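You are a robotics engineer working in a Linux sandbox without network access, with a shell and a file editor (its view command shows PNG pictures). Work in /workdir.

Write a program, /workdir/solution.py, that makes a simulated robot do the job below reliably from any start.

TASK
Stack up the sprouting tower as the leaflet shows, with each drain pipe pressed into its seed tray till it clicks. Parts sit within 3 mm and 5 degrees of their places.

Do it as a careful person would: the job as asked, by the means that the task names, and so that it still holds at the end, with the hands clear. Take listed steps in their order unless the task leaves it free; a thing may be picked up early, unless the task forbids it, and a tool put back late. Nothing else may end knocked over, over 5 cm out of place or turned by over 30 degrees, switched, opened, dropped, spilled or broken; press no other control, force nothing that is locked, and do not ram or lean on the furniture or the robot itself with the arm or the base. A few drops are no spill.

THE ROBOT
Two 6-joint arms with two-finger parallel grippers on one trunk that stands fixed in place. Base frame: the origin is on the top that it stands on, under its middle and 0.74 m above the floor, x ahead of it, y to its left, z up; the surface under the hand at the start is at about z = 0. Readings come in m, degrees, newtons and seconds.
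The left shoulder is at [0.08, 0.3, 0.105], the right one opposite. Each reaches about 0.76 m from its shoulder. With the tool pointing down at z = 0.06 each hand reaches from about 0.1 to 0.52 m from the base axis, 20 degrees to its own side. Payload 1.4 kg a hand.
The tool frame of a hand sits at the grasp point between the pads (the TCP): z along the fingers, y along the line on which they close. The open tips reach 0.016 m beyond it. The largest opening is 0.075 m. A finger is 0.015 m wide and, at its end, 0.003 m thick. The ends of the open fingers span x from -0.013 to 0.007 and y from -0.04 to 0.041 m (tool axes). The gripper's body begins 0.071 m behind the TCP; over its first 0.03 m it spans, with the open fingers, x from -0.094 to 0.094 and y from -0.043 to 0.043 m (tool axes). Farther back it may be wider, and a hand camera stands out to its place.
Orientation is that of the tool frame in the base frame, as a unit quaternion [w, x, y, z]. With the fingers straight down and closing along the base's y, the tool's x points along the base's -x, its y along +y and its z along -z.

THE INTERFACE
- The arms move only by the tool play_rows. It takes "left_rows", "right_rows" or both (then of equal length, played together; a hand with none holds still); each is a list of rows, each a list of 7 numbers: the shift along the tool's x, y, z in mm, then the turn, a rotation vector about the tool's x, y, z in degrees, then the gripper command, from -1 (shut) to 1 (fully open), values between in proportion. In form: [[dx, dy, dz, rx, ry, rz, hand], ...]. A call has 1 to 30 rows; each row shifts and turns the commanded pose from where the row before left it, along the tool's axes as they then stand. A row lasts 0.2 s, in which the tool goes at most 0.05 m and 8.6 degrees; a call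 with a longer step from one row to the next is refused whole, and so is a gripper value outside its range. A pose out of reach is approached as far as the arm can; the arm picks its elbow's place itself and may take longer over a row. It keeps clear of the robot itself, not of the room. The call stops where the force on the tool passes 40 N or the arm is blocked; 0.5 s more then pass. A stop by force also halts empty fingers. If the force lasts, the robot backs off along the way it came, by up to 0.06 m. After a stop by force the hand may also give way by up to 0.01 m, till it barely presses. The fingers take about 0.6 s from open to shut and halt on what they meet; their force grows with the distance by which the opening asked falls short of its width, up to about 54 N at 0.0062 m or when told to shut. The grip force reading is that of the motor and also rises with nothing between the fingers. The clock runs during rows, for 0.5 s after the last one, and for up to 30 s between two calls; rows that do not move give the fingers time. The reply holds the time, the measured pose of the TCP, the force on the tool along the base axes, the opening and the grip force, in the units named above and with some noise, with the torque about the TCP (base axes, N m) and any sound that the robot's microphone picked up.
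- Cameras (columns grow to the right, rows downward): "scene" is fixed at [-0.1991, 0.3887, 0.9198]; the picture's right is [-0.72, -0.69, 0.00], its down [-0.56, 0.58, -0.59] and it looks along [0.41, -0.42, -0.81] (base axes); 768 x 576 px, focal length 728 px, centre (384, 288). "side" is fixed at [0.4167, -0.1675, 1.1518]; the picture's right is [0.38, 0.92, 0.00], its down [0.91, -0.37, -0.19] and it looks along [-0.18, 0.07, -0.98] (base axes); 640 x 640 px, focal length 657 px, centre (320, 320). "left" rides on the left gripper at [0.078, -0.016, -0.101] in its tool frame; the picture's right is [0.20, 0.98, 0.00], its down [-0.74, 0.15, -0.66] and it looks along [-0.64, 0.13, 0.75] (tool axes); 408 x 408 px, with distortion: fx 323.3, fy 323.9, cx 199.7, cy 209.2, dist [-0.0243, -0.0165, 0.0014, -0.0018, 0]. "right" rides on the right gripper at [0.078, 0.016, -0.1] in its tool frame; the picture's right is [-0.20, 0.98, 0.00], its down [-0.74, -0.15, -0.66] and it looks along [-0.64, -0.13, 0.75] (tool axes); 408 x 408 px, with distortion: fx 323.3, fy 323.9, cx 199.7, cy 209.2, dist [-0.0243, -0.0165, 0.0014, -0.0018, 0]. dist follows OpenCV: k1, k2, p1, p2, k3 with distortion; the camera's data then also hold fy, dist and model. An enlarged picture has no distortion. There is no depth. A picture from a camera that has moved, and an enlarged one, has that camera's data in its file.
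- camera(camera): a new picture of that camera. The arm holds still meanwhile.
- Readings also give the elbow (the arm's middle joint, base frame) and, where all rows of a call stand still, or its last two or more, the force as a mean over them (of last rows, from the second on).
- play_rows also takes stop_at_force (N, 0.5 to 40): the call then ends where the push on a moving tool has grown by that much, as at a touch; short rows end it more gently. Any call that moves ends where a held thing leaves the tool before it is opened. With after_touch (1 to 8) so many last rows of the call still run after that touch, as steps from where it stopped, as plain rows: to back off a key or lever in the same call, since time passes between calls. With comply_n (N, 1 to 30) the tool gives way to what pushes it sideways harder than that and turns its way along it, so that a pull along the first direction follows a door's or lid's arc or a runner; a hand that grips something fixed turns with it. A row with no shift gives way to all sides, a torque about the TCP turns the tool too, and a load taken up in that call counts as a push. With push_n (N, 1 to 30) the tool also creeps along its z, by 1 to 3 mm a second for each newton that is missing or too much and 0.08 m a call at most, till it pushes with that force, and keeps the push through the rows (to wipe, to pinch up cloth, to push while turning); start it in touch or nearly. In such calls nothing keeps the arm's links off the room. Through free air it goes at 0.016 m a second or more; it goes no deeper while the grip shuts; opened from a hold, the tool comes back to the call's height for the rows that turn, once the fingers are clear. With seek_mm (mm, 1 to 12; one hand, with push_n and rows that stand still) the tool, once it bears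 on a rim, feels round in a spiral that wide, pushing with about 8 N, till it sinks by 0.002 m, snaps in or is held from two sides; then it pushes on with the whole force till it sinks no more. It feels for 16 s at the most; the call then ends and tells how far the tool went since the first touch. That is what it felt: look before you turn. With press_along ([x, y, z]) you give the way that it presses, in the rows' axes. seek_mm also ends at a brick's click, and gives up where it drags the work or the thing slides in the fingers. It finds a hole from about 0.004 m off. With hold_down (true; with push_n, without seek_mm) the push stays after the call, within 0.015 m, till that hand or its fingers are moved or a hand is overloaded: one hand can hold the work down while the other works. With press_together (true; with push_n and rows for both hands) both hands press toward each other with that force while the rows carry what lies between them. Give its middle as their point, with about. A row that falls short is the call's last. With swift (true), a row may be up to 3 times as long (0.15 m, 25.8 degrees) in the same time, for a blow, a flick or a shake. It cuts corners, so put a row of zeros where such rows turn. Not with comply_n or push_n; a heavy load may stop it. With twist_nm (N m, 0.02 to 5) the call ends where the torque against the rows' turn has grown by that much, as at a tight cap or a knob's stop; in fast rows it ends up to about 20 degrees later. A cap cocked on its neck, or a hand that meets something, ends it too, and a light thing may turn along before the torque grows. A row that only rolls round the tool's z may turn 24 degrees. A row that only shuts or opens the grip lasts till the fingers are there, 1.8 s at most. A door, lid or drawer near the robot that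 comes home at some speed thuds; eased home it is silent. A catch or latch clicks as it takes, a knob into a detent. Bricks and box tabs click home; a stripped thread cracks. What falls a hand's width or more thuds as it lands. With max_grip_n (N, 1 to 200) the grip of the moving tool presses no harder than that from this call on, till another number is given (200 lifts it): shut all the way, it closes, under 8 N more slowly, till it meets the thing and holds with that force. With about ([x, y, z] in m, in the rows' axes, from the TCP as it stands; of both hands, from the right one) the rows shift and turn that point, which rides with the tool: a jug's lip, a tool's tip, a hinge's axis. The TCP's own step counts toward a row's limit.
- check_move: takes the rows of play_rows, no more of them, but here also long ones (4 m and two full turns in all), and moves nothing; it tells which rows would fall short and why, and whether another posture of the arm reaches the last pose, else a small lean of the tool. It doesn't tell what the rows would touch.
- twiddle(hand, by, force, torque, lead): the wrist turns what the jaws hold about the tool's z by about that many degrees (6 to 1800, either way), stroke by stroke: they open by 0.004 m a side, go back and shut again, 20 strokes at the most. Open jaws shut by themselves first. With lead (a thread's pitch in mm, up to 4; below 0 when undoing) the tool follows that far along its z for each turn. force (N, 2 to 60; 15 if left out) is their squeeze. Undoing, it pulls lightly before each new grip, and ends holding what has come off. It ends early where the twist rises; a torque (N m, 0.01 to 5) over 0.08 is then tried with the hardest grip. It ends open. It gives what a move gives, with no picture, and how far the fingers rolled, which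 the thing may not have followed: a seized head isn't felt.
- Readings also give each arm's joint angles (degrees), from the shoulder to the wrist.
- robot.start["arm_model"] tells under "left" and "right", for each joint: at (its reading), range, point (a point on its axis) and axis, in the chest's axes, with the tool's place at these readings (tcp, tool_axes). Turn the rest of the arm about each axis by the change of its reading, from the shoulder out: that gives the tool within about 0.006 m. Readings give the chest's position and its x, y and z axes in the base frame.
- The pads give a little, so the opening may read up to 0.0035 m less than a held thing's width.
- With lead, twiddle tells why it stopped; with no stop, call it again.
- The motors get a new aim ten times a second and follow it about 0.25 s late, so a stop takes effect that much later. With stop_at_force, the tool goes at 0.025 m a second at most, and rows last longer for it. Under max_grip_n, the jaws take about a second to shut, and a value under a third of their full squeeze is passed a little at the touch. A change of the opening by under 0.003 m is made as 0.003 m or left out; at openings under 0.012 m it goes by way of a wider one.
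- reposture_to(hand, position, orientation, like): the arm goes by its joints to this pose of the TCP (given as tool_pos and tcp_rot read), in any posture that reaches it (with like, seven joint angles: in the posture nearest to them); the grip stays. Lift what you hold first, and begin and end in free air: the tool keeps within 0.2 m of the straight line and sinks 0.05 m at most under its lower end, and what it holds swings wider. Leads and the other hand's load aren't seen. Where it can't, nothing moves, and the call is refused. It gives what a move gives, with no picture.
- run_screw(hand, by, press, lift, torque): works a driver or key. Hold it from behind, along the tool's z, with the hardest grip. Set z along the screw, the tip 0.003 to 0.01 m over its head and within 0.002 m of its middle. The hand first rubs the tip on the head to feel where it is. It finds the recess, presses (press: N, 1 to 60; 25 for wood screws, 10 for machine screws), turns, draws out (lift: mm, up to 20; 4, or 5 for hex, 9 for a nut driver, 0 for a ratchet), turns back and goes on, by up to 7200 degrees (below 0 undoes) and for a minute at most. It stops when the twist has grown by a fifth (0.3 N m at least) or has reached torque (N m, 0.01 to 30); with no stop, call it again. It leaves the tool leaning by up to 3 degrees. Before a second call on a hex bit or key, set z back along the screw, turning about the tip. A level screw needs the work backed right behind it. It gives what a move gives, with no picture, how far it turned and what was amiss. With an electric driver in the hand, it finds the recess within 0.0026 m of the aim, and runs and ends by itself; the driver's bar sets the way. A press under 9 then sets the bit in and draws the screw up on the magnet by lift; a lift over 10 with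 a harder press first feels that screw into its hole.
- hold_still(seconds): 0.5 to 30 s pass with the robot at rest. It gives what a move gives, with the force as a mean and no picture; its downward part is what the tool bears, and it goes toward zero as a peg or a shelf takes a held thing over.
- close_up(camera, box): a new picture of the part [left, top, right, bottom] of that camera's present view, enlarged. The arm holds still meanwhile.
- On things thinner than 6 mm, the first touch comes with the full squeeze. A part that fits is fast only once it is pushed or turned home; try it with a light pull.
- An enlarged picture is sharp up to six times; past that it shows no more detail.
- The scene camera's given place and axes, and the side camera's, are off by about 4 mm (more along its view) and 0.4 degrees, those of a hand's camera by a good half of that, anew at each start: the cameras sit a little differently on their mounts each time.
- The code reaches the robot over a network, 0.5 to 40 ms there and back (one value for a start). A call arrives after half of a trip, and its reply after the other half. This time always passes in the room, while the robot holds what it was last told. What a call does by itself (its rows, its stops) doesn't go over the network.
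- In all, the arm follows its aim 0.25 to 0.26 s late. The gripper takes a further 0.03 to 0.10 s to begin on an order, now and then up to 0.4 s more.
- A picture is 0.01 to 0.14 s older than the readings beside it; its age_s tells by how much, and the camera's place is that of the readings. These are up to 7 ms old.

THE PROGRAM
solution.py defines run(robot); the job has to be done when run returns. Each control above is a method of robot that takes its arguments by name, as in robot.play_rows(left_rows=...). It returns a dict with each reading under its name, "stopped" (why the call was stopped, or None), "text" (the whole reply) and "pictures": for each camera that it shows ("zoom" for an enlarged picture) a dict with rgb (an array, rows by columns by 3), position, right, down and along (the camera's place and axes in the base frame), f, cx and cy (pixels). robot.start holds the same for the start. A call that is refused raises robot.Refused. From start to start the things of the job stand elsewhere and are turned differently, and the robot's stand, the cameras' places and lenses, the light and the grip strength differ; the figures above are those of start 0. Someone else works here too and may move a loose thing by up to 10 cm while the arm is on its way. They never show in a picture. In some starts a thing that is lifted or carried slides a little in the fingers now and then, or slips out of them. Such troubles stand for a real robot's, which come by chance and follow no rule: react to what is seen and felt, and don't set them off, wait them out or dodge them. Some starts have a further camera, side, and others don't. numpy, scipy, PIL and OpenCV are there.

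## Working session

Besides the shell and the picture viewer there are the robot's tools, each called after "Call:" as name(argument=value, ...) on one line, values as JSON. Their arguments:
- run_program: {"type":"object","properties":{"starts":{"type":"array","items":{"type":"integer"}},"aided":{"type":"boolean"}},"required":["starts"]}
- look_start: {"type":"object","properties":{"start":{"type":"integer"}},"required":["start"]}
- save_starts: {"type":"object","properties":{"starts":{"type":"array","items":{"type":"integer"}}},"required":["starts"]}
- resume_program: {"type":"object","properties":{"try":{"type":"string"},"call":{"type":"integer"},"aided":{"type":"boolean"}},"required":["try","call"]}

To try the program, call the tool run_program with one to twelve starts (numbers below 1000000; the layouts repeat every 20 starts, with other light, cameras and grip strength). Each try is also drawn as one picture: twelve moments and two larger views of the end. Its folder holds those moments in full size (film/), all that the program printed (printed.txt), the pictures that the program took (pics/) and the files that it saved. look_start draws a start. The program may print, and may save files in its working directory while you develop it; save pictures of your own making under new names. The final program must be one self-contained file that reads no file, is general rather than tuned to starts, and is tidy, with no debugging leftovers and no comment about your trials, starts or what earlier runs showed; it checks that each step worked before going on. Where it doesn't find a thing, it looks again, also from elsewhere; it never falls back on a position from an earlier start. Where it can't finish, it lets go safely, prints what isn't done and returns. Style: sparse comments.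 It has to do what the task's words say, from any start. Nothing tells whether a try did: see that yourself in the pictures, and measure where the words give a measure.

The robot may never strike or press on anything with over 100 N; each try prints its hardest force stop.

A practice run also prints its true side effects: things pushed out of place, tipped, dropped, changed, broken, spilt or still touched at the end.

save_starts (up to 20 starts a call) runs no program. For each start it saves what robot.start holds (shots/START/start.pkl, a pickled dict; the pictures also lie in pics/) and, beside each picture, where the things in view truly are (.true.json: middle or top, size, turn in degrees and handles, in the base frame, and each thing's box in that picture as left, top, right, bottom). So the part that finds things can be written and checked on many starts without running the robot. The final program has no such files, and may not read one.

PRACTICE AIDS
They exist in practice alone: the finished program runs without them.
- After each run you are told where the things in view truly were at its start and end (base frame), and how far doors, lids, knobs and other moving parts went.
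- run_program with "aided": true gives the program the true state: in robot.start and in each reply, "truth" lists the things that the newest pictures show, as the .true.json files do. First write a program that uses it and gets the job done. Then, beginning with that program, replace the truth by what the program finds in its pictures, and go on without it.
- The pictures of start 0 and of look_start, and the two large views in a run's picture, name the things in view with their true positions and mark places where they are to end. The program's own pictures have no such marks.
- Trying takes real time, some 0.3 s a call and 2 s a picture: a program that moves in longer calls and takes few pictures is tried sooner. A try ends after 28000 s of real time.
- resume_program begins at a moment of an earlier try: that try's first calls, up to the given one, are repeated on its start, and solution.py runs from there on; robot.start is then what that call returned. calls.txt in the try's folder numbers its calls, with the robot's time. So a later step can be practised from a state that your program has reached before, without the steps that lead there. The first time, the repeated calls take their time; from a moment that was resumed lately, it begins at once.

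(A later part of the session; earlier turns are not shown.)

View /tmp/m.png

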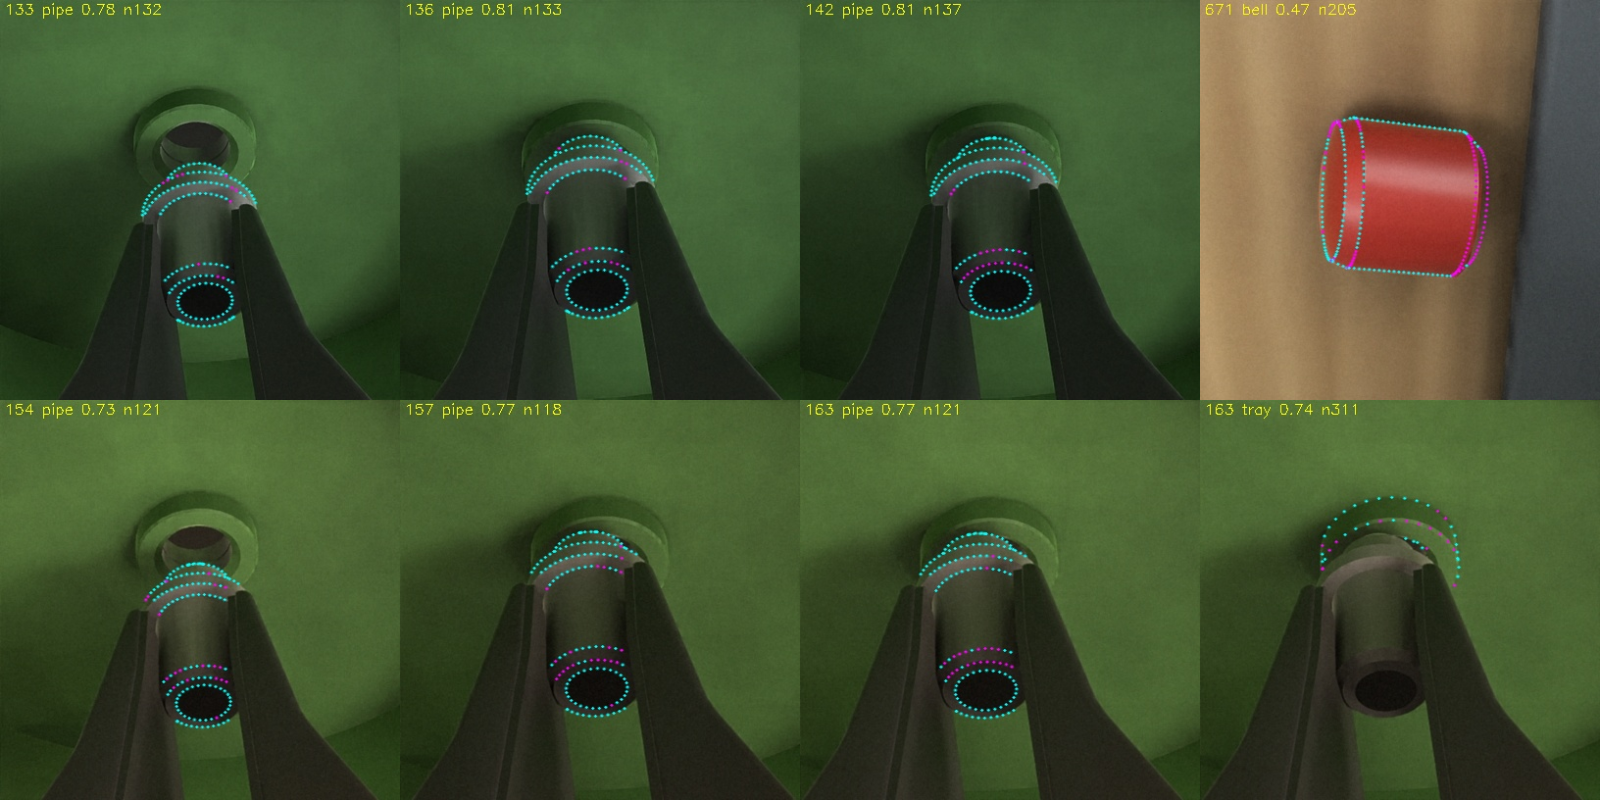

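```bash
cd /workdir && ls && wc -l src/*.py && cat build.sh && cat src/a_base.py src/b_shapes.py
```

```text
__pycache__
build.sh
dev
ev.sh
mont.py
pics
runs
shots
show.py
solution.py
src
start0
  137 src/a_base.py
  212 src/b_shapes.py
  198 src/c_fit.py
  184 src/d_arm.py
  175 src/e_find.py
  181 src/f_plan.py
  142 src/g_room.py
  615 src/h_job.py
 1844 total
cd /workdir; if [ "$1" = final ]; then cat src/*.py > solution.py; else cat src/*.py dev/hook.py > solution.py; fi; python3 -m py_compile solution.py
import functools
import math
import numpy as np
import cv2
from scipy.sparse.csgraph import dijkstra
from scipy.spatial import ConvexHull
from scipy.spatial.distance import cdist
from scipy.spatial.transform import Rotation

UP = np.array([0.0, 0.0, 1.0])


def unit(v):
    v = np.asarray(v, float)
    return v / max(math.sqrt(v @ v), 1e-12)


def rot(axis, deg):
    return cv2.Rodrigues(unit(axis) * math.radians(deg))[0]


def rotvec(R):
    return np.degrees(Rotation.from_matrix(R).as_rotvec())


def from_rotvec(v):
    return cv2.Rodrigues(np.radians(v))[0]


def pose(R, p):
    T = np.eye(4)
    T[:3, :3], T[:3, 3] = R, p
    return T


def translation(d):
    return pose(np.eye(3), d)


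def inv(T):
    return pose(T[:3, :3].T, -T[:3, :3].T @ T[:3, 3])


def apply(T, p):
    return np.asarray(p) @ T[:3, :3].T + T[:3, 3]


def angle(a, b):
    return math.degrees(math.acos(max(-1.0, min(1.0, float(unit(a) @ unit(b))))))


def leeway(size, *more):
    """Errors to allow for, as columns: `size` every way, and more along the given vectors."""
    return np.column_stack([size * np.eye(3), *more])


def gauge(errors):
    """The matrix that measures a vector in units of a leeway."""
    return np.linalg.inv(np.linalg.cholesky(errors @ errors.T))


def heading(deg):
    return np.array([math.cos(math.radians(deg)), math.sin(math.radians(deg)), 0.0])


def bearing(v):
    return math.degrees(math.atan2(v[1], v[0]))


def wrap(deg):
    return (deg + 180.0) % 360.0 - 180.0


def tool_axes(yaw, lean=0.0):
    """Fingers down with the hand facing `yaw`, then swung `lean` degrees that way."""
    return rot(UP, yaw) @ rot([0, 1, 0], -lean) @ np.diag([-1.0, 1.0, -1.0])


# ---------------------------------------------------------------- kinematics

SHOULDER_R, SHOULDER_Z, UPPER, FORE, FORE_RISE = 0.02, 0.105, 0.264, 0.245, 0.06
WRIST_DROP, WRIST_IN_TOOL = 0.074, np.array([-0.044, 0.0, -0.1663])
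Q_LOW = np.array([-148.0, -88.0, 2.0, -88.0, -88.0, -118.0])
Q_HIGH = np.array([148.0, 118.0, 175.0, 88.0, 88.0, 118.0])


def arm_base(side):
    return np.array([0.06, 0.3 if side == "left" else -0.3, 0.0])


def forward(side, q):
    """The tool's pose, and the points that the links run through, for joint angles q."""
    y = [0, 1, 0]
    R = rot(UP, q[0])
    shoulder = arm_base(side) + R @ [SHOULDER_R, 0, SHOULDER_Z]
    R = R @ rot(y, q[1])
    elbow = shoulder + R @ [0, 0, UPPER]
    R = R @ rot(y, q[2] - 90)
    knee = elbow + R @ [0.05, 0, FORE_RISE]
    wrist = elbow + R @ [FORE, 0, FORE_RISE]
    R = R @ rot(y, q[3] - 90)
    hand = wrist + R @ [0, 0, -WRIST_DROP]
    R = R @ rot([1, 0, 0], q[4]) @ rot(UP, q[5]) @ np.diag([-1.0, 1.0, -1.0])
    return pose(R, hand - R @ WRIST_IN_TOOL), np.array([shoulder, elbow, knee, wrist, hand])


def inverse(side, T):
    """Joint angles for a tool pose, and how many degrees are left to the nearest limit."""
    R = T[:3, :3]
    w = T[:3, 3] + R @ WRIST_IN_TOOL - arm_base(side)
    q0 = math.atan2(w[1], w[0])
    c, s = math.cos(q0), math.sin(q0)
    M = np.array([[c, s, 0], [-s, c, 0], [0, 0, 1]]) @ R * [-1.0, 1.0, -1.0]
    q4 = math.asin(max(-1.0, min(1.0, -M[1, 2])))
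    pitch = math.atan2(M[0, 2], M[2, 2])
    q5 = math.atan2(M[1, 0], M[1, 1])
    r = math.hypot(w[0], w[1]) + WRIST_DROP * math.sin(pitch) - SHOULDER_R
    z = w[2] + WRIST_DROP * math.cos(pitch) - SHOULDER_Z
    fore = math.hypot(FORE, FORE_RISE)
    cos_bend = (r * r + z * z - UPPER ** 2 - fore ** 2) / (2 * UPPER * fore)
    bend = math.acos(max(-1.0, min(1.0, cos_bend)))
    q1 = math.atan2(r, z) - math.atan2(fore * math.sin(bend), UPPER + fore * math.cos(bend))
    q2 = bend + math.atan2(FORE_RISE, FORE)
    q = np.degrees([q0, q1, q2, pitch + math.pi - q1 - q2, q4, q5])
    q[3] = wrap(q[3])
    stretch = math.degrees(bend) - 22.0 if cos_bend < 1 else -22.0 - 300 * (cos_bend - 1)
    return q, min(float(np.min(np.minimum(q - Q_LOW, Q_HIGH - q))), stretch)


def jacobian(side, q, point):
    """Shift of a point that rides with the tool (m) and turn of the tool (degrees), per degree of each joint."""
    T, (shoulder, elbow, _, wrist, hand) = forward(side, q)
    across = heading(q[0] + 90)
    swing = rot(across, q[1] + q[2] + q[3] - 180) @ heading(q[0])
    axes = np.array([UP, across, across, across, swing, -T[:3, 2]])
    levers = point - np.array([arm_base(side), shoulder, elbow, wrist, hand, hand])
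    return np.vstack([np.cross(axes, levers).T * math.pi / 180, axes.T])


# ---------------------------------------------------------------- shapes

class Shape:
    """A solid of revolution; the outline runs anticlockwise in (radius, height), in mm.

    A third number marks a corner that shows as a line on the surface, and gives its weight.
    """

    def __init__(self, name, colour, outline):
        self.name, self.colour = name, colour
        self.a = np.array([v[:2] for v in outline], float) * 1e-3
        self.b = np.roll(self.a, -1, 0)
        self.crease = np.array([v[2] if len(v) > 2 else 0.0 for v in outline])
        d = self.b - self.a
        self.normal = np.c_[d[:, 1], -d[:, 0]] / np.linalg.norm(d, axis=1)[:, None]
        self.radius, self.low, self.high = self.a[:, 0].max(), self.a[:, 1].min(), self.a[:, 1].max()
        self.middle = np.array([0, 0, (self.low + self.high) / 2])
        self.extent = math.hypot(self.radius, (self.high - self.low) / 2)
        self.small = self.extent < 0.03
        self.flat = np.abs(d[:, 1]) < 1e-9
        self.side = ~self.flat & (self.a[:, 0] + self.b[:, 0] > 0)

    def first_hit(self, eye, points):
        """Where the rays from eye meet the solid, as a fraction of the way to the points."""
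        D = points - eye
        dz = np.where(np.abs(D[:, 2]) < 1e-9, 1e-9, D[:, 2])[:, None]
        a, b = self.a[self.flat], self.b[self.flat]
        t = (a[:, 1] - eye[2]) / dz
        r = np.hypot(eye[0] + t * D[:, :1], eye[1] + t * D[:, 1:2])
        ok = (t > 0) & (r >= np.minimum(a[:, 0], b[:, 0])) & (r <= np.maximum(a[:, 0], b[:, 0]))
        best = np.where(ok, t, np.inf).min(1)
        a, b = self.a[self.side], self.b[self.side]
        k = (b[:, 0] - a[:, 0]) / (b[:, 1] - a[:, 1])
        r0, dr = a[:, 0] + k * (eye[2] - a[:, 1]), k * dz
        qa = (D[:, :2] ** 2).sum(1)[:, None] - dr ** 2
        qa = np.where(np.abs(qa) < 1e-14, 1e-14, qa)
        qb = (D[:, :2] @ eye[:2])[:, None] - r0 * dr
        disc = qb ** 2 - qa * (eye[:2] @ eye[:2] - r0 ** 2)
        root = np.sqrt(np.maximum(disc, 0))
        for t in ((-qb - root) / qa, (-qb + root) / qa):
            z = eye[2] + t * dz
            ok = (disc > 0) & (t > 0) & (z >= np.minimum(a[:, 1], b[:, 1])) & (z <= np.maximum(a[:, 1], b[:, 1]))
            best = np.minimum(best, np.where(ok, t, np.inf).min(1))
        return best

    def distance(self, points):
        rz = np.c_[np.hypot(points[:, 0], points[:, 1]), points[:, 2]]
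        real = self.flat | self.side
        a, d = self.a[real], (self.b - self.a)[real]
        gap = rz[:, None] - a
        gap = gap - d * np.clip((gap * d).sum(2) / (d * d).sum(1), 0, 1)[..., None]
        low, high = np.minimum(a[:, 1], a[:, 1] + d[:, 1]), np.maximum(a[:, 1], a[:, 1] + d[:, 1])
        wall = a[:, 0] + (rz[:, 1:] - a[:, 1]) * d[:, 0] / np.where(high > low, d[:, 1], 1)
        within = ((rz[:, 1:] >= low) & (rz[:, 1:] < high) & (wall > rz[:, :1])).sum(1) % 2
        return np.sqrt((gap ** 2).sum(2).min(1)) * (1 - 2 * within)

    def rings(self, n=20):
        t = np.linspace(0, 2 * np.pi, n, endpoint=False)
        return np.vstack([np.c_[r * np.cos(t), r * np.sin(t), np.full(n, z)] for r, z in self.a if r > 0])

    def contours(self, eye, step):
        """Edges seen from eye: points, tangents, outward normals, weights, and which lie on the outline."""
        parts = []
        for i, (r, z) in enumerate(self.a):
            n0, n1 = self.normal[i - 1], self.normal[i]
            convex = n0[0] * n1[1] - n0[1] * n1[0] > 0
            if r < 1e-4 or not (convex or self.crease[i]):
                continue
            n = max(12, int(2 * np.pi * r / step))
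            phi = (np.arange(n) + 0.5) * 2 * np.pi / n
            c, s, zero = np.cos(phi), np.sin(phi), np.zeros(n)
            dr, dz = eye[0] * c + eye[1] * s - r, eye[2] - z
            f0, f1 = n0[0] * dr + n0[1] * dz > 0, n1[0] * dr + n1[1] * dz > 0
            w = np.where(f0 & f1, self.crease[i], ((f0 ^ f1) & convex) * 1.0)
            m = n0 + n1
            parts.append(np.c_[r * c, r * s, zero + z, -s, c, zero, m[0] * c, m[0] * s, zero + m[1], w, f0 ^ f1])
        rho, toward = math.hypot(eye[0], eye[1]), math.atan2(eye[1], eye[0])
        for a, b, (nr, nz) in zip(self.a, self.b, self.normal):
            n = int(round(np.linalg.norm(b - a) / step))
            if nr < 0.3 or n == 0 or abs(a[0] * nr - nz * (eye[2] - a[1])) >= nr * rho:
                continue
            half = math.acos((a[0] * nr - nz * (eye[2] - a[1])) / (nr * rho))
            rz = a + ((np.arange(n) + 0.5) / n)[:, None] * (b - a)
            for phi in (toward - half, toward + half):
                c, s = math.cos(phi), math.sin(phi)
                rest = [-nz * c, -nz * s, nr, nr * c, nr * s, nz, 1.0, 1.0]
                parts.append(np.c_[rz[:, 0] * c, rz[:, 0] * s, rz[:, 1], np.tile(rest, (n, 1))])
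        E = np.vstack(parts)
        E = E[E[:, 9] > 0]
        ray = E[:, :3] - eye
        out = np.cross(ray, E[:, 3:6])
        out *= (np.sign((out * E[:, 6:9]).sum(1)) / np.maximum(np.linalg.norm(out, axis=1), 1e-12))[:, None]
        hit = self.first_hit(eye, E[:, :3] + out * 6e-5)
        seen = hit > 1 - 6e-4 / np.linalg.norm(ray, axis=1)
        return E[seen, :3], E[seen, 3:6], out[seen], E[seen, 9], np.isinf(hit[seen]) & (E[seen, 10] > 0)


class Body:
    """A shape at a pose; the turn about its own axis has no meaning."""

    def __init__(self, shape, T):
        self.shape, self.T, self.extent = shape, T, shape.extent

    @property
    def origin(self):
        return self.T[:3, 3]

    @property
    def axis(self):
        return self.T[:3, 2]

    @property
    def middle(self):
        return apply(self.T, self.shape.middle)

    def at(self, height):
        return self.origin + self.axis * height

    def moved(self, T):
        return Body(self.shape, T @ self.T)

    def first_hit(self, eye, points):
        back = inv(self.T)
        return self.shape.first_hit(apply(back, eye), apply(back, points))

    def distance(self, points):
        return self.shape.distance((points - self.origin) @ self.T[:3, :3])


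def turn_onto(a, b):
    axis = np.cross(a, b)
    return rot(axis if np.linalg.norm(axis) > 1e-9 else np.cross(a, [0.6, 0.8, 0.01]), angle(a, b))


def body_at(shape, point, axis=UP, height=0.0):
    """A body whose axis passes through point, at that height above its origin."""
    return Body(shape, pose(turn_onto(UP, axis), np.asarray(point) - unit(axis) * height))


class Convex:
    def __init__(self, points, planes=None):
        self.points = np.asarray(points, float)
        self.planes = np.unique(ConvexHull(self.points).equations.round(6), axis=0) if planes is None else planes
        self.middle = self.points.mean(0)
        self.extent = np.linalg.norm(self.points - self.middle, axis=1).max()

    def moved(self, T, margin=0.0):
        normals = self.planes[:, :3] @ T[:3, :3].T
        return Convex(apply(T, self.points), np.c_[normals, self.planes[:, 3] - normals @ T[:3, 3] - margin])

    def first_hit(self, eye, points):
        slope = (points - eye) @ self.planes[:, :3].T
        slope = np.where(np.abs(slope) < 1e-12, 1e-12, slope)
        t = -(self.planes[:, :3] @ eye + self.planes[:, 3]) / slope
        enter, leave = np.where(slope < 0, t, 0).max(1), np.where(slope > 0, t, np.inf).min(1)
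        return np.where(enter < leave, enter, np.inf)

    def distance(self, points):
        return (points @ self.planes[:, :3].T + self.planes[:, 3]).max(1)


def box(x, y, z):
    corners = [(a, b, c) for a in x for b in y for c in z]
    return Convex(corners, np.c_[np.vstack([-np.eye(3), np.eye(3)]), [x[0], y[0], z[0], -x[1], -y[1], -z[1]]])


@functools.lru_cache(maxsize=None)
def rod(length, radius):
    rings = ((-0.9 * radius, 0.55), (-0.3 * radius, 1.08), (length + 0.3 * radius, 1.08), (length + 0.9 * radius, 0.55))
    return Convex([heading(a) * radius * r + UP * z for z, r in rings for a in range(0, 360, 45)])


def bar(a, b, radius):
    d = np.subtract(b, a)
    return rod(round(math.sqrt(d @ d), 3), radius).moved(pose(turn_onto(UP, d), a))


# A finger in sections: z, its extent in x, and its inner and outer face in y (mm).
FINGER = np.array([(16, -5, 7, 0, 2.5), (-10, -30, 7, 0, 7), (-33, -50, 7, 0.5, 17), (-46, -76, 7, 1, 25), (-62, -94, 7, 1, 26)])
FINGER_PIECES = [Convex([(x * 1e-3, y * 1e-3, s[0] * 1e-3) for s in pair for x in s[1:3] for y in s[3:5]])
                 for pair in zip(FINGER, FINGER[1:])]
PALM = box((-0.096, 0.008), (-0.05, 0.05), (-0.09, -0.06))
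MOTORS = box((-0.08, -0.008), (-0.036, 0.036), (-0.21, -0.09))
CAMERA_MOUNT = box((0.0, 0.1), (-0.03, 0.03), (-0.125, -0.095))


def hand_solids(T, opening, margin=0.0):
    sides = [T @ pose(np.diag([1.0, s, 1.0]), [0, s * opening / 2, 0]) for s in (1, -1)]
    return [piece.moved(S, margin) for S in sides for piece in FINGER_PIECES] + [PALM.moved(T, margin)]


def arm_solids(side, q, opening, margin=0.0):
    T, joints = forward(side, q)
    joints = [arm_base(side), *joints]
    links = [bar(a, b, 0.042 + margin) for a, b in zip(joints, joints[1:])]
    return links + [MOTORS.moved(T, margin), CAMERA_MOUNT.moved(T, margin)] + hand_solids(T, opening, margin)


BASIN = Shape("basin", "white", [(0, 0), (57, 0), (60, 3), (60, 45.5, 0.2), (59.5, 46, 0.3), (56, 46, 0.2), (55, 45, 0.3),
                                 (55, 6.5, 0.1), (0, 6.5)])
TRAY = Shape("tray", "green", [(5, 0), (51.5, 0, 0.1), (53.5, 2, 0.1), (53.5, 8), (58, 8), (58, 48, 0.4), (55.6, 48, 0.3),
                               (55, 47.2, 0.2), (55, 11.7), (8.9, 11.7, 0.1), (8.9, 16, 0.4), (6.1, 16, 0.4), (5, 14.6, 0.4)])
PIPE = Shape("pipe", "white", [(0, 0), (3.4, 0, 0.4), (4.8, 1.6, 0.3), (4.8, 7, 0.2), (8, 7, 0.5), (8, 9, 0.5), (6, 9, 0.3),
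                               (6, 21.9, 0.15), (5, 23, 0.3), (3.55, 23, 0.7), (3.55, 12), (0, 12)])
MESH = Shape("mesh", "white", [(13.7, 0), (53.5, 0, 0.2), (53.5, 5, 0.2), (17, 5), (17, 18, 0.5), (14.9, 18, 0.2), (13.7, 16.8, 0.3)])
HUB = Shape("hub", "white", [(13.7, 0), (14, 0), (17, 5), (17, 18, 0.5), (14.9, 18, 0.2), (13.7, 16.8, 0.3)])
BELL = Shape("bell", "red", [(0, 24), (10.6, 24), (10.6, 0, 0.3), (10.8, 0), (12.95, 3, 0.3), (12.95, 23.9, 0.3), (11.9, 27, 0.3),
                             (0, 27)])
LID = Shape("lid", "dark green", [(0, 8), (50.5, 8), (50.5, 0), (52, 0, 0.1), (53.5, 2, 0.1), (53.5, 8), (58, 8, 0.2),
                                  (58, 10.5, 0.2), (12, 14.5, 0.2), (12, 30, 0.4), (10, 32, 0.4), (0, 32)])
```

```bash
cd /workdir && cat src/c_fit.py src/d_arm.py
```

```text
# ---------------------------------------------------------------- fitting shapes to pictures

def ramp(x, low, high):
    return np.clip((x - low) / (high - low), 0.0, 1.0)


def colour_match(rgb, colour):
    r, g, b = rgb[..., 0], rgb[..., 1], rgb[..., 2]
    top = np.maximum(np.maximum(r, g), b) + 6.0
    if colour == "red":
        return ramp((r - np.maximum(g, b)) / top, 0.33, 0.5)
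    if colour == "white":
        return ramp((top - 6.0 - np.minimum(np.minimum(r, g), b)) / top, 0.38, 0.26)
    return ramp((g - np.maximum(r, b)) / top, 0.06, 0.16)


class View:
    """A picture without distortion, from a camera at T."""

    def __init__(self, picture, T, hiders=()):
        self.rgb = np.ascontiguousarray(picture["rgb"], np.float32)
        self.T, self.eye, self.hiders = T, T[:3, 3], list(hiders)
        self.f, self.centre = float(picture["f"]), np.array([picture["cx"], picture["cy"]], float)
        self.size = np.array(self.rgb.shape[1::-1], float)

    def project(self, points):
        c = (np.asarray(points) - self.eye) @ self.T[:3, :3]
        return self.centre + self.f * c[..., :2] / np.maximum(c[..., 2:], 1e-3)

    def depth(self, points):
        return (np.asarray(points) - self.eye) @ self.T[:3, 2]

    def ray(self, uv):
        xy = (np.asarray(uv, float) - self.centre) / self.f
        return np.concatenate([xy, np.ones_like(xy[..., :1])], -1) @ self.T[:3, :3].T

    def on_level(self, uv, z):
        d = self.ray(uv)
        return self.eye + d * (z - self.eye[2]) / np.minimum(d[..., 2:], -1e-3)

    def inside(self, uv, border=0.0):
        return np.all((uv > border) & (uv < self.size - border), -1)

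    def sample(self, uv, image=None):
        uv = np.asarray(uv, np.float32) - 0.5
        return cv2.remap(self.rgb if image is None else image, uv[..., 0], uv[..., 1], cv2.INTER_LINEAR,
                         borderMode=cv2.BORDER_REPLICATE)


class Edges:
    """A body's visible edges in some views, and the picture edges that lie across each of them."""

    def __init__(self, body, views, others, reach, count, plain=False):
        others = others(body) if callable(others) else others
        rows = [self.gather(body, v, others, reach, count, plain) for v in views]
        rows = [r for r in rows if r is not None]
        self.n = 0
        if rows:
            self.uv, self.normal, self.J, self.weight, self.outer, self.at, self.strength = map(np.concatenate, zip(*rows))
            self.n = len(self.uv)

    @staticmethod
    def gather(body, view, others, reach, count, plain):
        shape, R = body.shape, body.T[:3, :3]
        depth = view.depth(body.middle)
        if depth < 0.02:
            return None
        span = min(shape.extent, 0.6 * view.size.max() * depth / view.f)
        step = max(span * 16 / count, 2.5 * depth / view.f)
        P, _, out, weight, outer = shape.contours(apply(inv(body.T), view.eye), step)
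        P, out = apply(body.T, P), out @ R.T
        uv = view.project(P)
        keep = view.inside(uv, 4) & (view.depth(P) > 0.02)
        for other in list(others) + view.hiders:
            if keep.any():
                hit = other.first_hit(view.eye, P[keep] + out[keep] * 2e-4)
                if isinstance(other, Body) and other.shape.colour[-5:] == shape.colour[-5:]:
                    outer[keep] &= np.isinf(hit)
                keep[keep] = hit > 0.997
        if keep.sum() < 3:
            return None
        P, out, uv, weight, outer = P[keep], out[keep], uv[keep], weight[keep], outer[keep]
        normal = out @ view.T[:3, :2]
        size = np.linalg.norm(normal, axis=1)[:, None]
        normal /= size
        move = out * view.f / (view.depth(P)[:, None] * size)
        J = np.c_[move, np.cross(P - body.middle, move) @ R[:, :2]]

        offsets = np.arange(-reach - 4, reach + 5)
        line = uv[:, None] + normal[:, None] * offsets[None, :, None]
        along = normal[:, None, ::-1] * [1.3, -1.3]
        strip = (view.sample(line) + view.sample(line + along) + view.sample(line - along)) / 3
        ahead, behind = 0.6 * strip[:, 4:-2] + 0.4 * strip[:, 5:-1], 0.6 * strip[:, 2:-4] + 0.4 * strip[:, 1:-5]
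        rise = np.linalg.norm(ahead - behind, axis=2)
        level = (ahead + behind).mean(2) / 2 + 40.0
        left, mid, right = rise[:, :-2], rise[:, 1:-1], rise[:, 2:]
        peak = (mid > left) & (mid >= right) & view.inside(line[:, 4:-4], 2)
        at = offsets[4:-4] + np.clip(0.5 * (left - right) / np.minimum(left - 2 * mid + right, -1e-6), -0.5, 0.5)
        contrast = (mid / level[:, 1:-1]) ** 2
        strength = peak * contrast / (contrast + 0.09 ** 2)
        if not plain:
            inner, beyond = (strip[:, 1:-7] + strip[:, 2:-6]) / 2, (strip[:, 7:-1] + strip[:, 8:]) / 2
            own, there = colour_match(inner, shape.colour), colour_match(beyond, shape.colour)
            if shape.colour == "white":
                there = there * ramp(beyond.mean(2) / (inner.mean(2) + 1), 0.7, 0.95)
            strength *= (0.15 + 0.85 * own) * np.where(outer[:, None], 1 - 0.6 * there, 0.3 + 0.7 * colour_match(beyond, shape.colour))
        best = np.argsort(-strength, 1)[:, :min(10, 2 + reach // 3)]
        return uv, normal, J, weight, outer, np.take_along_axis(at, best, 1), np.take_along_axis(strength, best, 1)

    def search(self, root, offset, reach, rng):
        """The shifts that fit best, by annealed sampling; root is a square root of the prior's covariance."""
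        grid = np.arange(-reach - 1, reach + 1.1, 0.5)
        A = self.J @ root
        spread, V = np.linalg.eigh(A.T @ A / self.n)
        spread = np.sqrt(np.maximum(spread, 1e-12))
        centre = np.linalg.solve(root, -offset)
        seeds, blur = np.zeros((1, 5)), reach / 2.2
        while blur > 0.7:
            tries = np.repeat(seeds, 1200 // len(seeds), 0)
            tries = np.vstack([seeds, tries + (rng.standard_normal(tries.shape) * np.minimum(1.0, 0.8 * blur / spread)) @ V.T])
            blur /= 1.7
            table = (self.strength[:, :, None] * np.exp(-0.5 * ((grid - self.at[:, :, None]) / max(blur, 0.8)) ** 2)).max(1)
            table = (table * self.weight[:, None]).astype(np.float32)
            index = np.clip(((tries @ A.T - grid[0]) * 2 + 0.5).astype(np.int32), 0, len(grid) - 1)
            score = table.ravel()[index + np.arange(self.n) * len(grid)].sum(1) / self.weight.sum()
            score -= 0.004 * ((tries - centre) ** 2).sum(1)
            seeds = tries[np.argsort(-score)[:24]]
        chosen = [seeds[0]]
        for s in seeds:
            if len(chosen) < 4 and all(np.abs(A @ (s - c)).mean() > 1.0 for c in chosen):
                chosen.append(s)
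        return [root @ s for s in chosen]

    def polish(self, x, information, offset):
        for blur in (1.6, 1.2, 1.0, 0.8, 0.8, 0.8):
            gap = self.at - (self.J @ x)[:, None]
            like = self.strength * np.exp(-0.5 * (gap / blur) ** 2)
            k = like.argmax(1)[:, None]
            gap, like = np.take_along_axis(gap, k, 1)[:, 0], np.take_along_axis(like, k, 1)[:, 0]
            w = like * self.weight / 1.5 ** 2
            H = self.J.T @ (self.J * w[:, None]) + information
            x = x + np.linalg.solve(H, self.J.T @ (w * gap) - information @ (x + offset))
        return (like * self.weight).sum() / self.weight.sum(), x, H


def nudged(body, x):
    R = Rotation.from_rotvec(body.T[:3, :2] @ x[3:]).as_matrix() @ body.T[:3, :3]
    return Body(body.shape, pose(R, body.middle + x[:3] - R @ body.shape.middle))


def fit(guess, views, shift, tilt, others=(), plain=False, count=260):
    """Lay a body on the pictures, starting from a guess that is off by about shift (m) and tilt (degrees).

    Either may be a matrix whose columns are the errors to expect. A plain fit goes by edges of any colour.
    The others may hide the body; a function gives them if they move with it.
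    The result carries score (the share of its edges that were found), seen (their number) and doubt (m).
    """
    rng, prior = np.random.default_rng(0), np.zeros((5, 5))
    shift, tilt = np.dot(np.eye(3), shift), np.radians(np.dot(guess.T[:3, :2].T, tilt))
    prior[:3, :3], prior[3:, 3:] = shift @ shift.T, tilt @ tilt.T
    information, root = np.linalg.inv(prior), np.linalg.cholesky(prior)
    scale = max(v.f / max(v.depth(guess.middle), 0.05) for v in views)
    error = np.linalg.norm(shift, 2) + 0.6 * guess.shape.extent * np.linalg.norm(tilt, 2)
    reach = int(np.clip(2.2 * error * scale, 5, 60))
    body, offset = Body(guess.shape, guess.T), np.zeros(5)
    body.score, body.seen, body.support, body.doubt = 0.0, 0, 0.0, 1.0
    for reach in (reach, max(5, reach // 3), 4, 3):
        edges = Edges(body, views, others, reach, count, plain)
        if edges.n < 12:
            body.score = 0.0
            break
        starts = edges.search(root, offset, reach, rng) if reach > 4 else [np.zeros(5)]
        results = [edges.polish(x, information, offset) for x in starts]
        score, x, H = max(results, key=lambda r: r[0] - 0.004 * (r[1] + offset) @ information @ (r[1] + offset))
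        body, offset = nudged(body, x), offset + x
        body.score, body.seen, body.support = score, edges.n, (score - 0.3) * edges.weight.sum()
        body.covariance = np.linalg.inv(H)
        body.doubt = math.sqrt(np.linalg.eigvalsh(body.covariance[:3, :3])[-1])
    return body


def track(body, views, shift, tilt, others=()):
    """A fit from a good guess. Glossy rims take on the colours round them, so colour doesn't count here."""
    return fit(body, views, shift, tilt, others, True)


def likeliest(fits):
    return max(fits, key=lambda b: b.support)


def refind(body, view, others=(), shifts=(0.006, 0.014)):
    """A fit from a rough guess. An inner rim may pass for the outer one, so other distances are tried too."""
    rough = [fit(body, [view], s, 5, others, plain) for s in shifts for plain in (False, True)]
    seen = likeliest(track(b, [view], 0.002, 2, others) for b in rough)
    shifts = np.outer([0, -0.013, 0.013, -0.026, 0.026, -0.05], seen.middle - view.eye)
    return likeliest(track(seen.moved(translation(d)), [view], 0.0015, 2, others) for d in shifts)


# ---------------------------------------------------------------- one arm

OPEN = 0.075
STICTION = np.array([0.3, 0.7, 1.0, 0.9, 0.7, 0.8])
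JITTER = np.array([0.12, 0.18, 0.18, 0.12, 0.1, 0.1])
JOINT_SETS = [[j for j in range(6) if k >> j & 1] for k in range(1, 64)]


class Setback(Exception):
    """A step went wrong in a way that a fresh look and another try may put right."""


def between(A, B, s):
    turn = from_rotvec(rotvec(A[:3, :3].T @ B[:3, :3]) * s)
    return pose(A[:3, :3] @ turn, A[:3, 3] + (B[:3, 3] - A[:3, 3]) * s)


def shifted(T, d):
    return pose(T[:3, :3], T[:3, 3] + d)


def steps_between(A, B, shift, turn):
    return max(np.linalg.norm(B[:3, 3] - A[:3, 3]) / shift, np.linalg.norm(rotvec(A[:3, :3].T @ B[:3, :3])) / turn)


def line(A, B, shift=0.012, turn=3.0):
    n = max(1, math.ceil(steps_between(A, B, shift, turn)))
    return [between(A, B, (i + 1) / n) for i in range(n)]


def camera_pose(picture):
    axes = np.array([picture["right"], picture["down"], picture["along"]], float).T
    return pose(Rotation.from_matrix(axes).as_matrix(), picture["position"])


class Camera:
    """offset is how far things appear in it from where the room's map has them."""

    def __init__(self, robot, name):
        picture = robot.start["pictures"][name]
        self.robot, self.name, self.offset = robot, name, np.zeros(3)
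        self.lens = {k: picture[k] for k in ("f", "cx", "cy", "rgb")}
        self.T = camera_pose(picture)

    def look(self, points=None, hiders=()):
        """A picture of the part of the view that shows these points, or of all of it."""
        view = View(self.lens, self.T)
        low, high = np.zeros(2), view.size
        if points is not None:
            uv = view.project(points)
            half = np.clip(((uv.max(0) - uv.min(0)) / view.size).max() / 2, 1 / 12, 1 / 2) * view.size
            middle = np.clip((uv.max(0) + uv.min(0)) / 2, half, view.size - half)
            low, high = middle - half, middle + half
        reply = self.robot.close_up(camera=self.name, box=[int(round(v)) for v in (*low, *high)])
        return View(reply["pictures"]["zoom"], self.T, hiders)


class Arm:
    """Moves one arm in spite of its joints' friction: each joint is aimed past its goal by what it takes to slip.

    held is the part in the fingers, in the tool's frame; exit is the shift that takes the hand out of a tight place.
    """

    def __init__(self, robot, side):
        self.robot, self.side = robot, side
        self.camera, self.clicked = Camera(robot, side), False
        self.read(robot.start)
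        self.aim, self.grip = self.T, 1.0
        self.mount = inv(self.T) @ self.camera.T
        self.slip = np.array([-STICTION, STICTION])
        self.offset, self.blind = np.zeros(3), 0.005
        self.hold = self.held = self.exit = None

    def read(self, reply):
        w, x, y, z = reply[self.side + "_tcp_rot"]
        self.T = pose(Rotation.from_quat([x, y, z, w]).as_matrix(), reply[self.side + "_tool_pos"])
        a, s = reply[self.side + "_joint angles"], 1 if self.side == "right" else -1
        self.q = np.array([s * a[0], a[1], a[3], a[4], s * (90 - a[5]), -s * a[6]], float)
        self.opening = reply[self.side + "_grip_width"]
        self.reply = reply
        self.clicked |= any(sound in str(reply.get("heard")) for sound in ("snap", "click"))

    def sync(self):
        """Make the aim known again, by setting it to where the tool is."""
        x, y, z, w = map(float, Rotation.from_matrix(self.T[:3, :3]).as_quat())
        self.aim = self.T
        try:
            self.read(self.robot.reposture_to(hand=self.side, position=self.T[:3, 3].tolist(), orientation=[w, x, y, z]))
        except self.robot.Refused:
            pass

    def play(self, aims, grips=None, **options):
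        rows, poses, last = [], [], self.aim
        for i, aim in enumerate(aims):
            for T in line(last, aim, 0.048, 8.3):
                step, last = inv(last) @ T, T
                rows.append([*map(float, step[:3, 3] * 1e3), *map(float, rotvec(step[:3, :3])),
                             self.grip if grips is None else float(grips[i])])
                poses.append(T)
        self.grip = rows[-1][6]
        size = math.ceil(len(rows) / math.ceil(len(rows) / 30))
        for i in range(0, len(rows), size):
            self.read(self.robot.play_rows(**{self.side + "_rows": rows[i:i + size]}, **options))
            self.aim = poses[i:i + size][-1]
            if self.reply["stopped"]:
                reason = self.reply["stopped"]
                self.sync()
                raise Setback(f"the {self.side} arm stopped: {reason}")

    def lead(self):
        return inverse(self.side, self.aim)[0] - self.q

    def follow(self, path, rest=1, **options):
        """Go through a list of joint angles, one for each row."""
        lead, last, aims = np.clip(self.lead(), *self.slip), self.q, []
        for q in path:
            moving = np.abs(q - last) > 0.04
            lead = np.where(moving, np.where(q > last, self.slip[1], self.slip[0]), lead)
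            last = np.where(moving, q, last)
            aims.append(forward(self.side, np.clip(q + lead, Q_LOW, Q_HIGH))[0])
        self.play(aims + aims[-1:] * rest, **options)

    def sweep(self, corners):
        path = []
        for a, b in zip(corners, corners[1:]):
            n = int(np.abs((b - a) * [1, 1, 0.9, 0.8, 0.7, 0.6]).max() / 3.5) + 2
            path += [a + (b - a) * (1 - math.cos(math.pi * (k + 1) / n)) / 2 for k in range(n)]
        self.follow(path, 2)

    def glide(self, goal, shift=0.012, rest=1, **options):
        self.follow([inverse(self.side, T)[0] for T in line(self.T, goal, shift, shift * 250)], rest, **options)

    def jog(self, change, rest):
        """Turn the joints whose change isn't zero, and leave the others slack."""
        before = self.q
        lead = np.where(change > 0, self.slip[1], np.where(change < 0, self.slip[0], self.slip.mean(0)))
        self.play([forward(self.side, np.clip(before + change + lead, Q_LOW, Q_HIGH))[0]] * (1 + rest))
        for j in np.flatnonzero(change):
            way = int(change[j] > 0)
            gain = 0.5 if abs(self.q[j] - before[j]) > 0.12 else 0.8
            edge = self.slip[way, j] + gain * np.clip(before[j] + change[j] - self.q[j], -0.5, 0.5)
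            self.slip[way, j] = np.clip(edge, (2 * way - 1) * STICTION[j] - 0.9, (2 * way - 1) * STICTION[j] + 0.9)

    def error(self, goal, point):
        return np.r_[apply(goal, point) - apply(self.T, point), rotvec(goal[:3, :3] @ self.T[:3, :3].T)]

    def settle(self, goal, point, tolerance, turn, tries=5):
        """Bring a point of the tool to its place at the goal, with as few joints as will do."""
        W = np.eye(6) / turn
        W[:3, :3] = gauge(tolerance)
        for n in range(tries + 1):
            e = W @ self.error(goal, point)
            good = max(np.linalg.norm(e[:3]), np.linalg.norm(e[3:])) < 1
            if good or n == tries:
                return good
            J = W @ jacobian(self.side, self.q, apply(self.T, point))
            noise = (J ** 2).sum(0) * JITTER ** 2
            options = []
            for js in JOINT_SETS:
                change = np.zeros(6)
                change[js] = np.linalg.solve(J[:, js].T @ J[:, js] + 0.05 * np.eye(len(js)), J[:, js].T @ e)
                options.append((((e - J @ change) ** 2).sum() + 0.5 * noise[js].sum() + 0.05 * change @ change, js, change))
            change = min(options, key=lambda o: o[0])[2]
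            self.jog(change, int(np.abs(change).max() > 0.8))

    def relax(self):
        return forward(self.side, self.q + self.slip.mean(0))[0]

    def set_opening(self, opening, **options):
        self.grip = float(np.clip(2 * opening / OPEN - 1, -1, 1))
        self.play([self.aim], **options)

    def look(self, points=None, hiders=()):
        self.camera.T = self.T @ self.mount
        return self.camera.look(points, [*hand_solids(self.T, self.opening, self.blind), *hiders])


def hull(body, margin):
    """Points round a body, for framing it in a picture."""
    a = np.linspace(0, 2 * np.pi, 12, endpoint=False)
    r, s = body.shape.radius + margin, body.shape
    return apply(body.T, [(r * math.cos(t), r * math.sin(t), z) for t in a for z in (s.low - margin, s.high + margin)])
```

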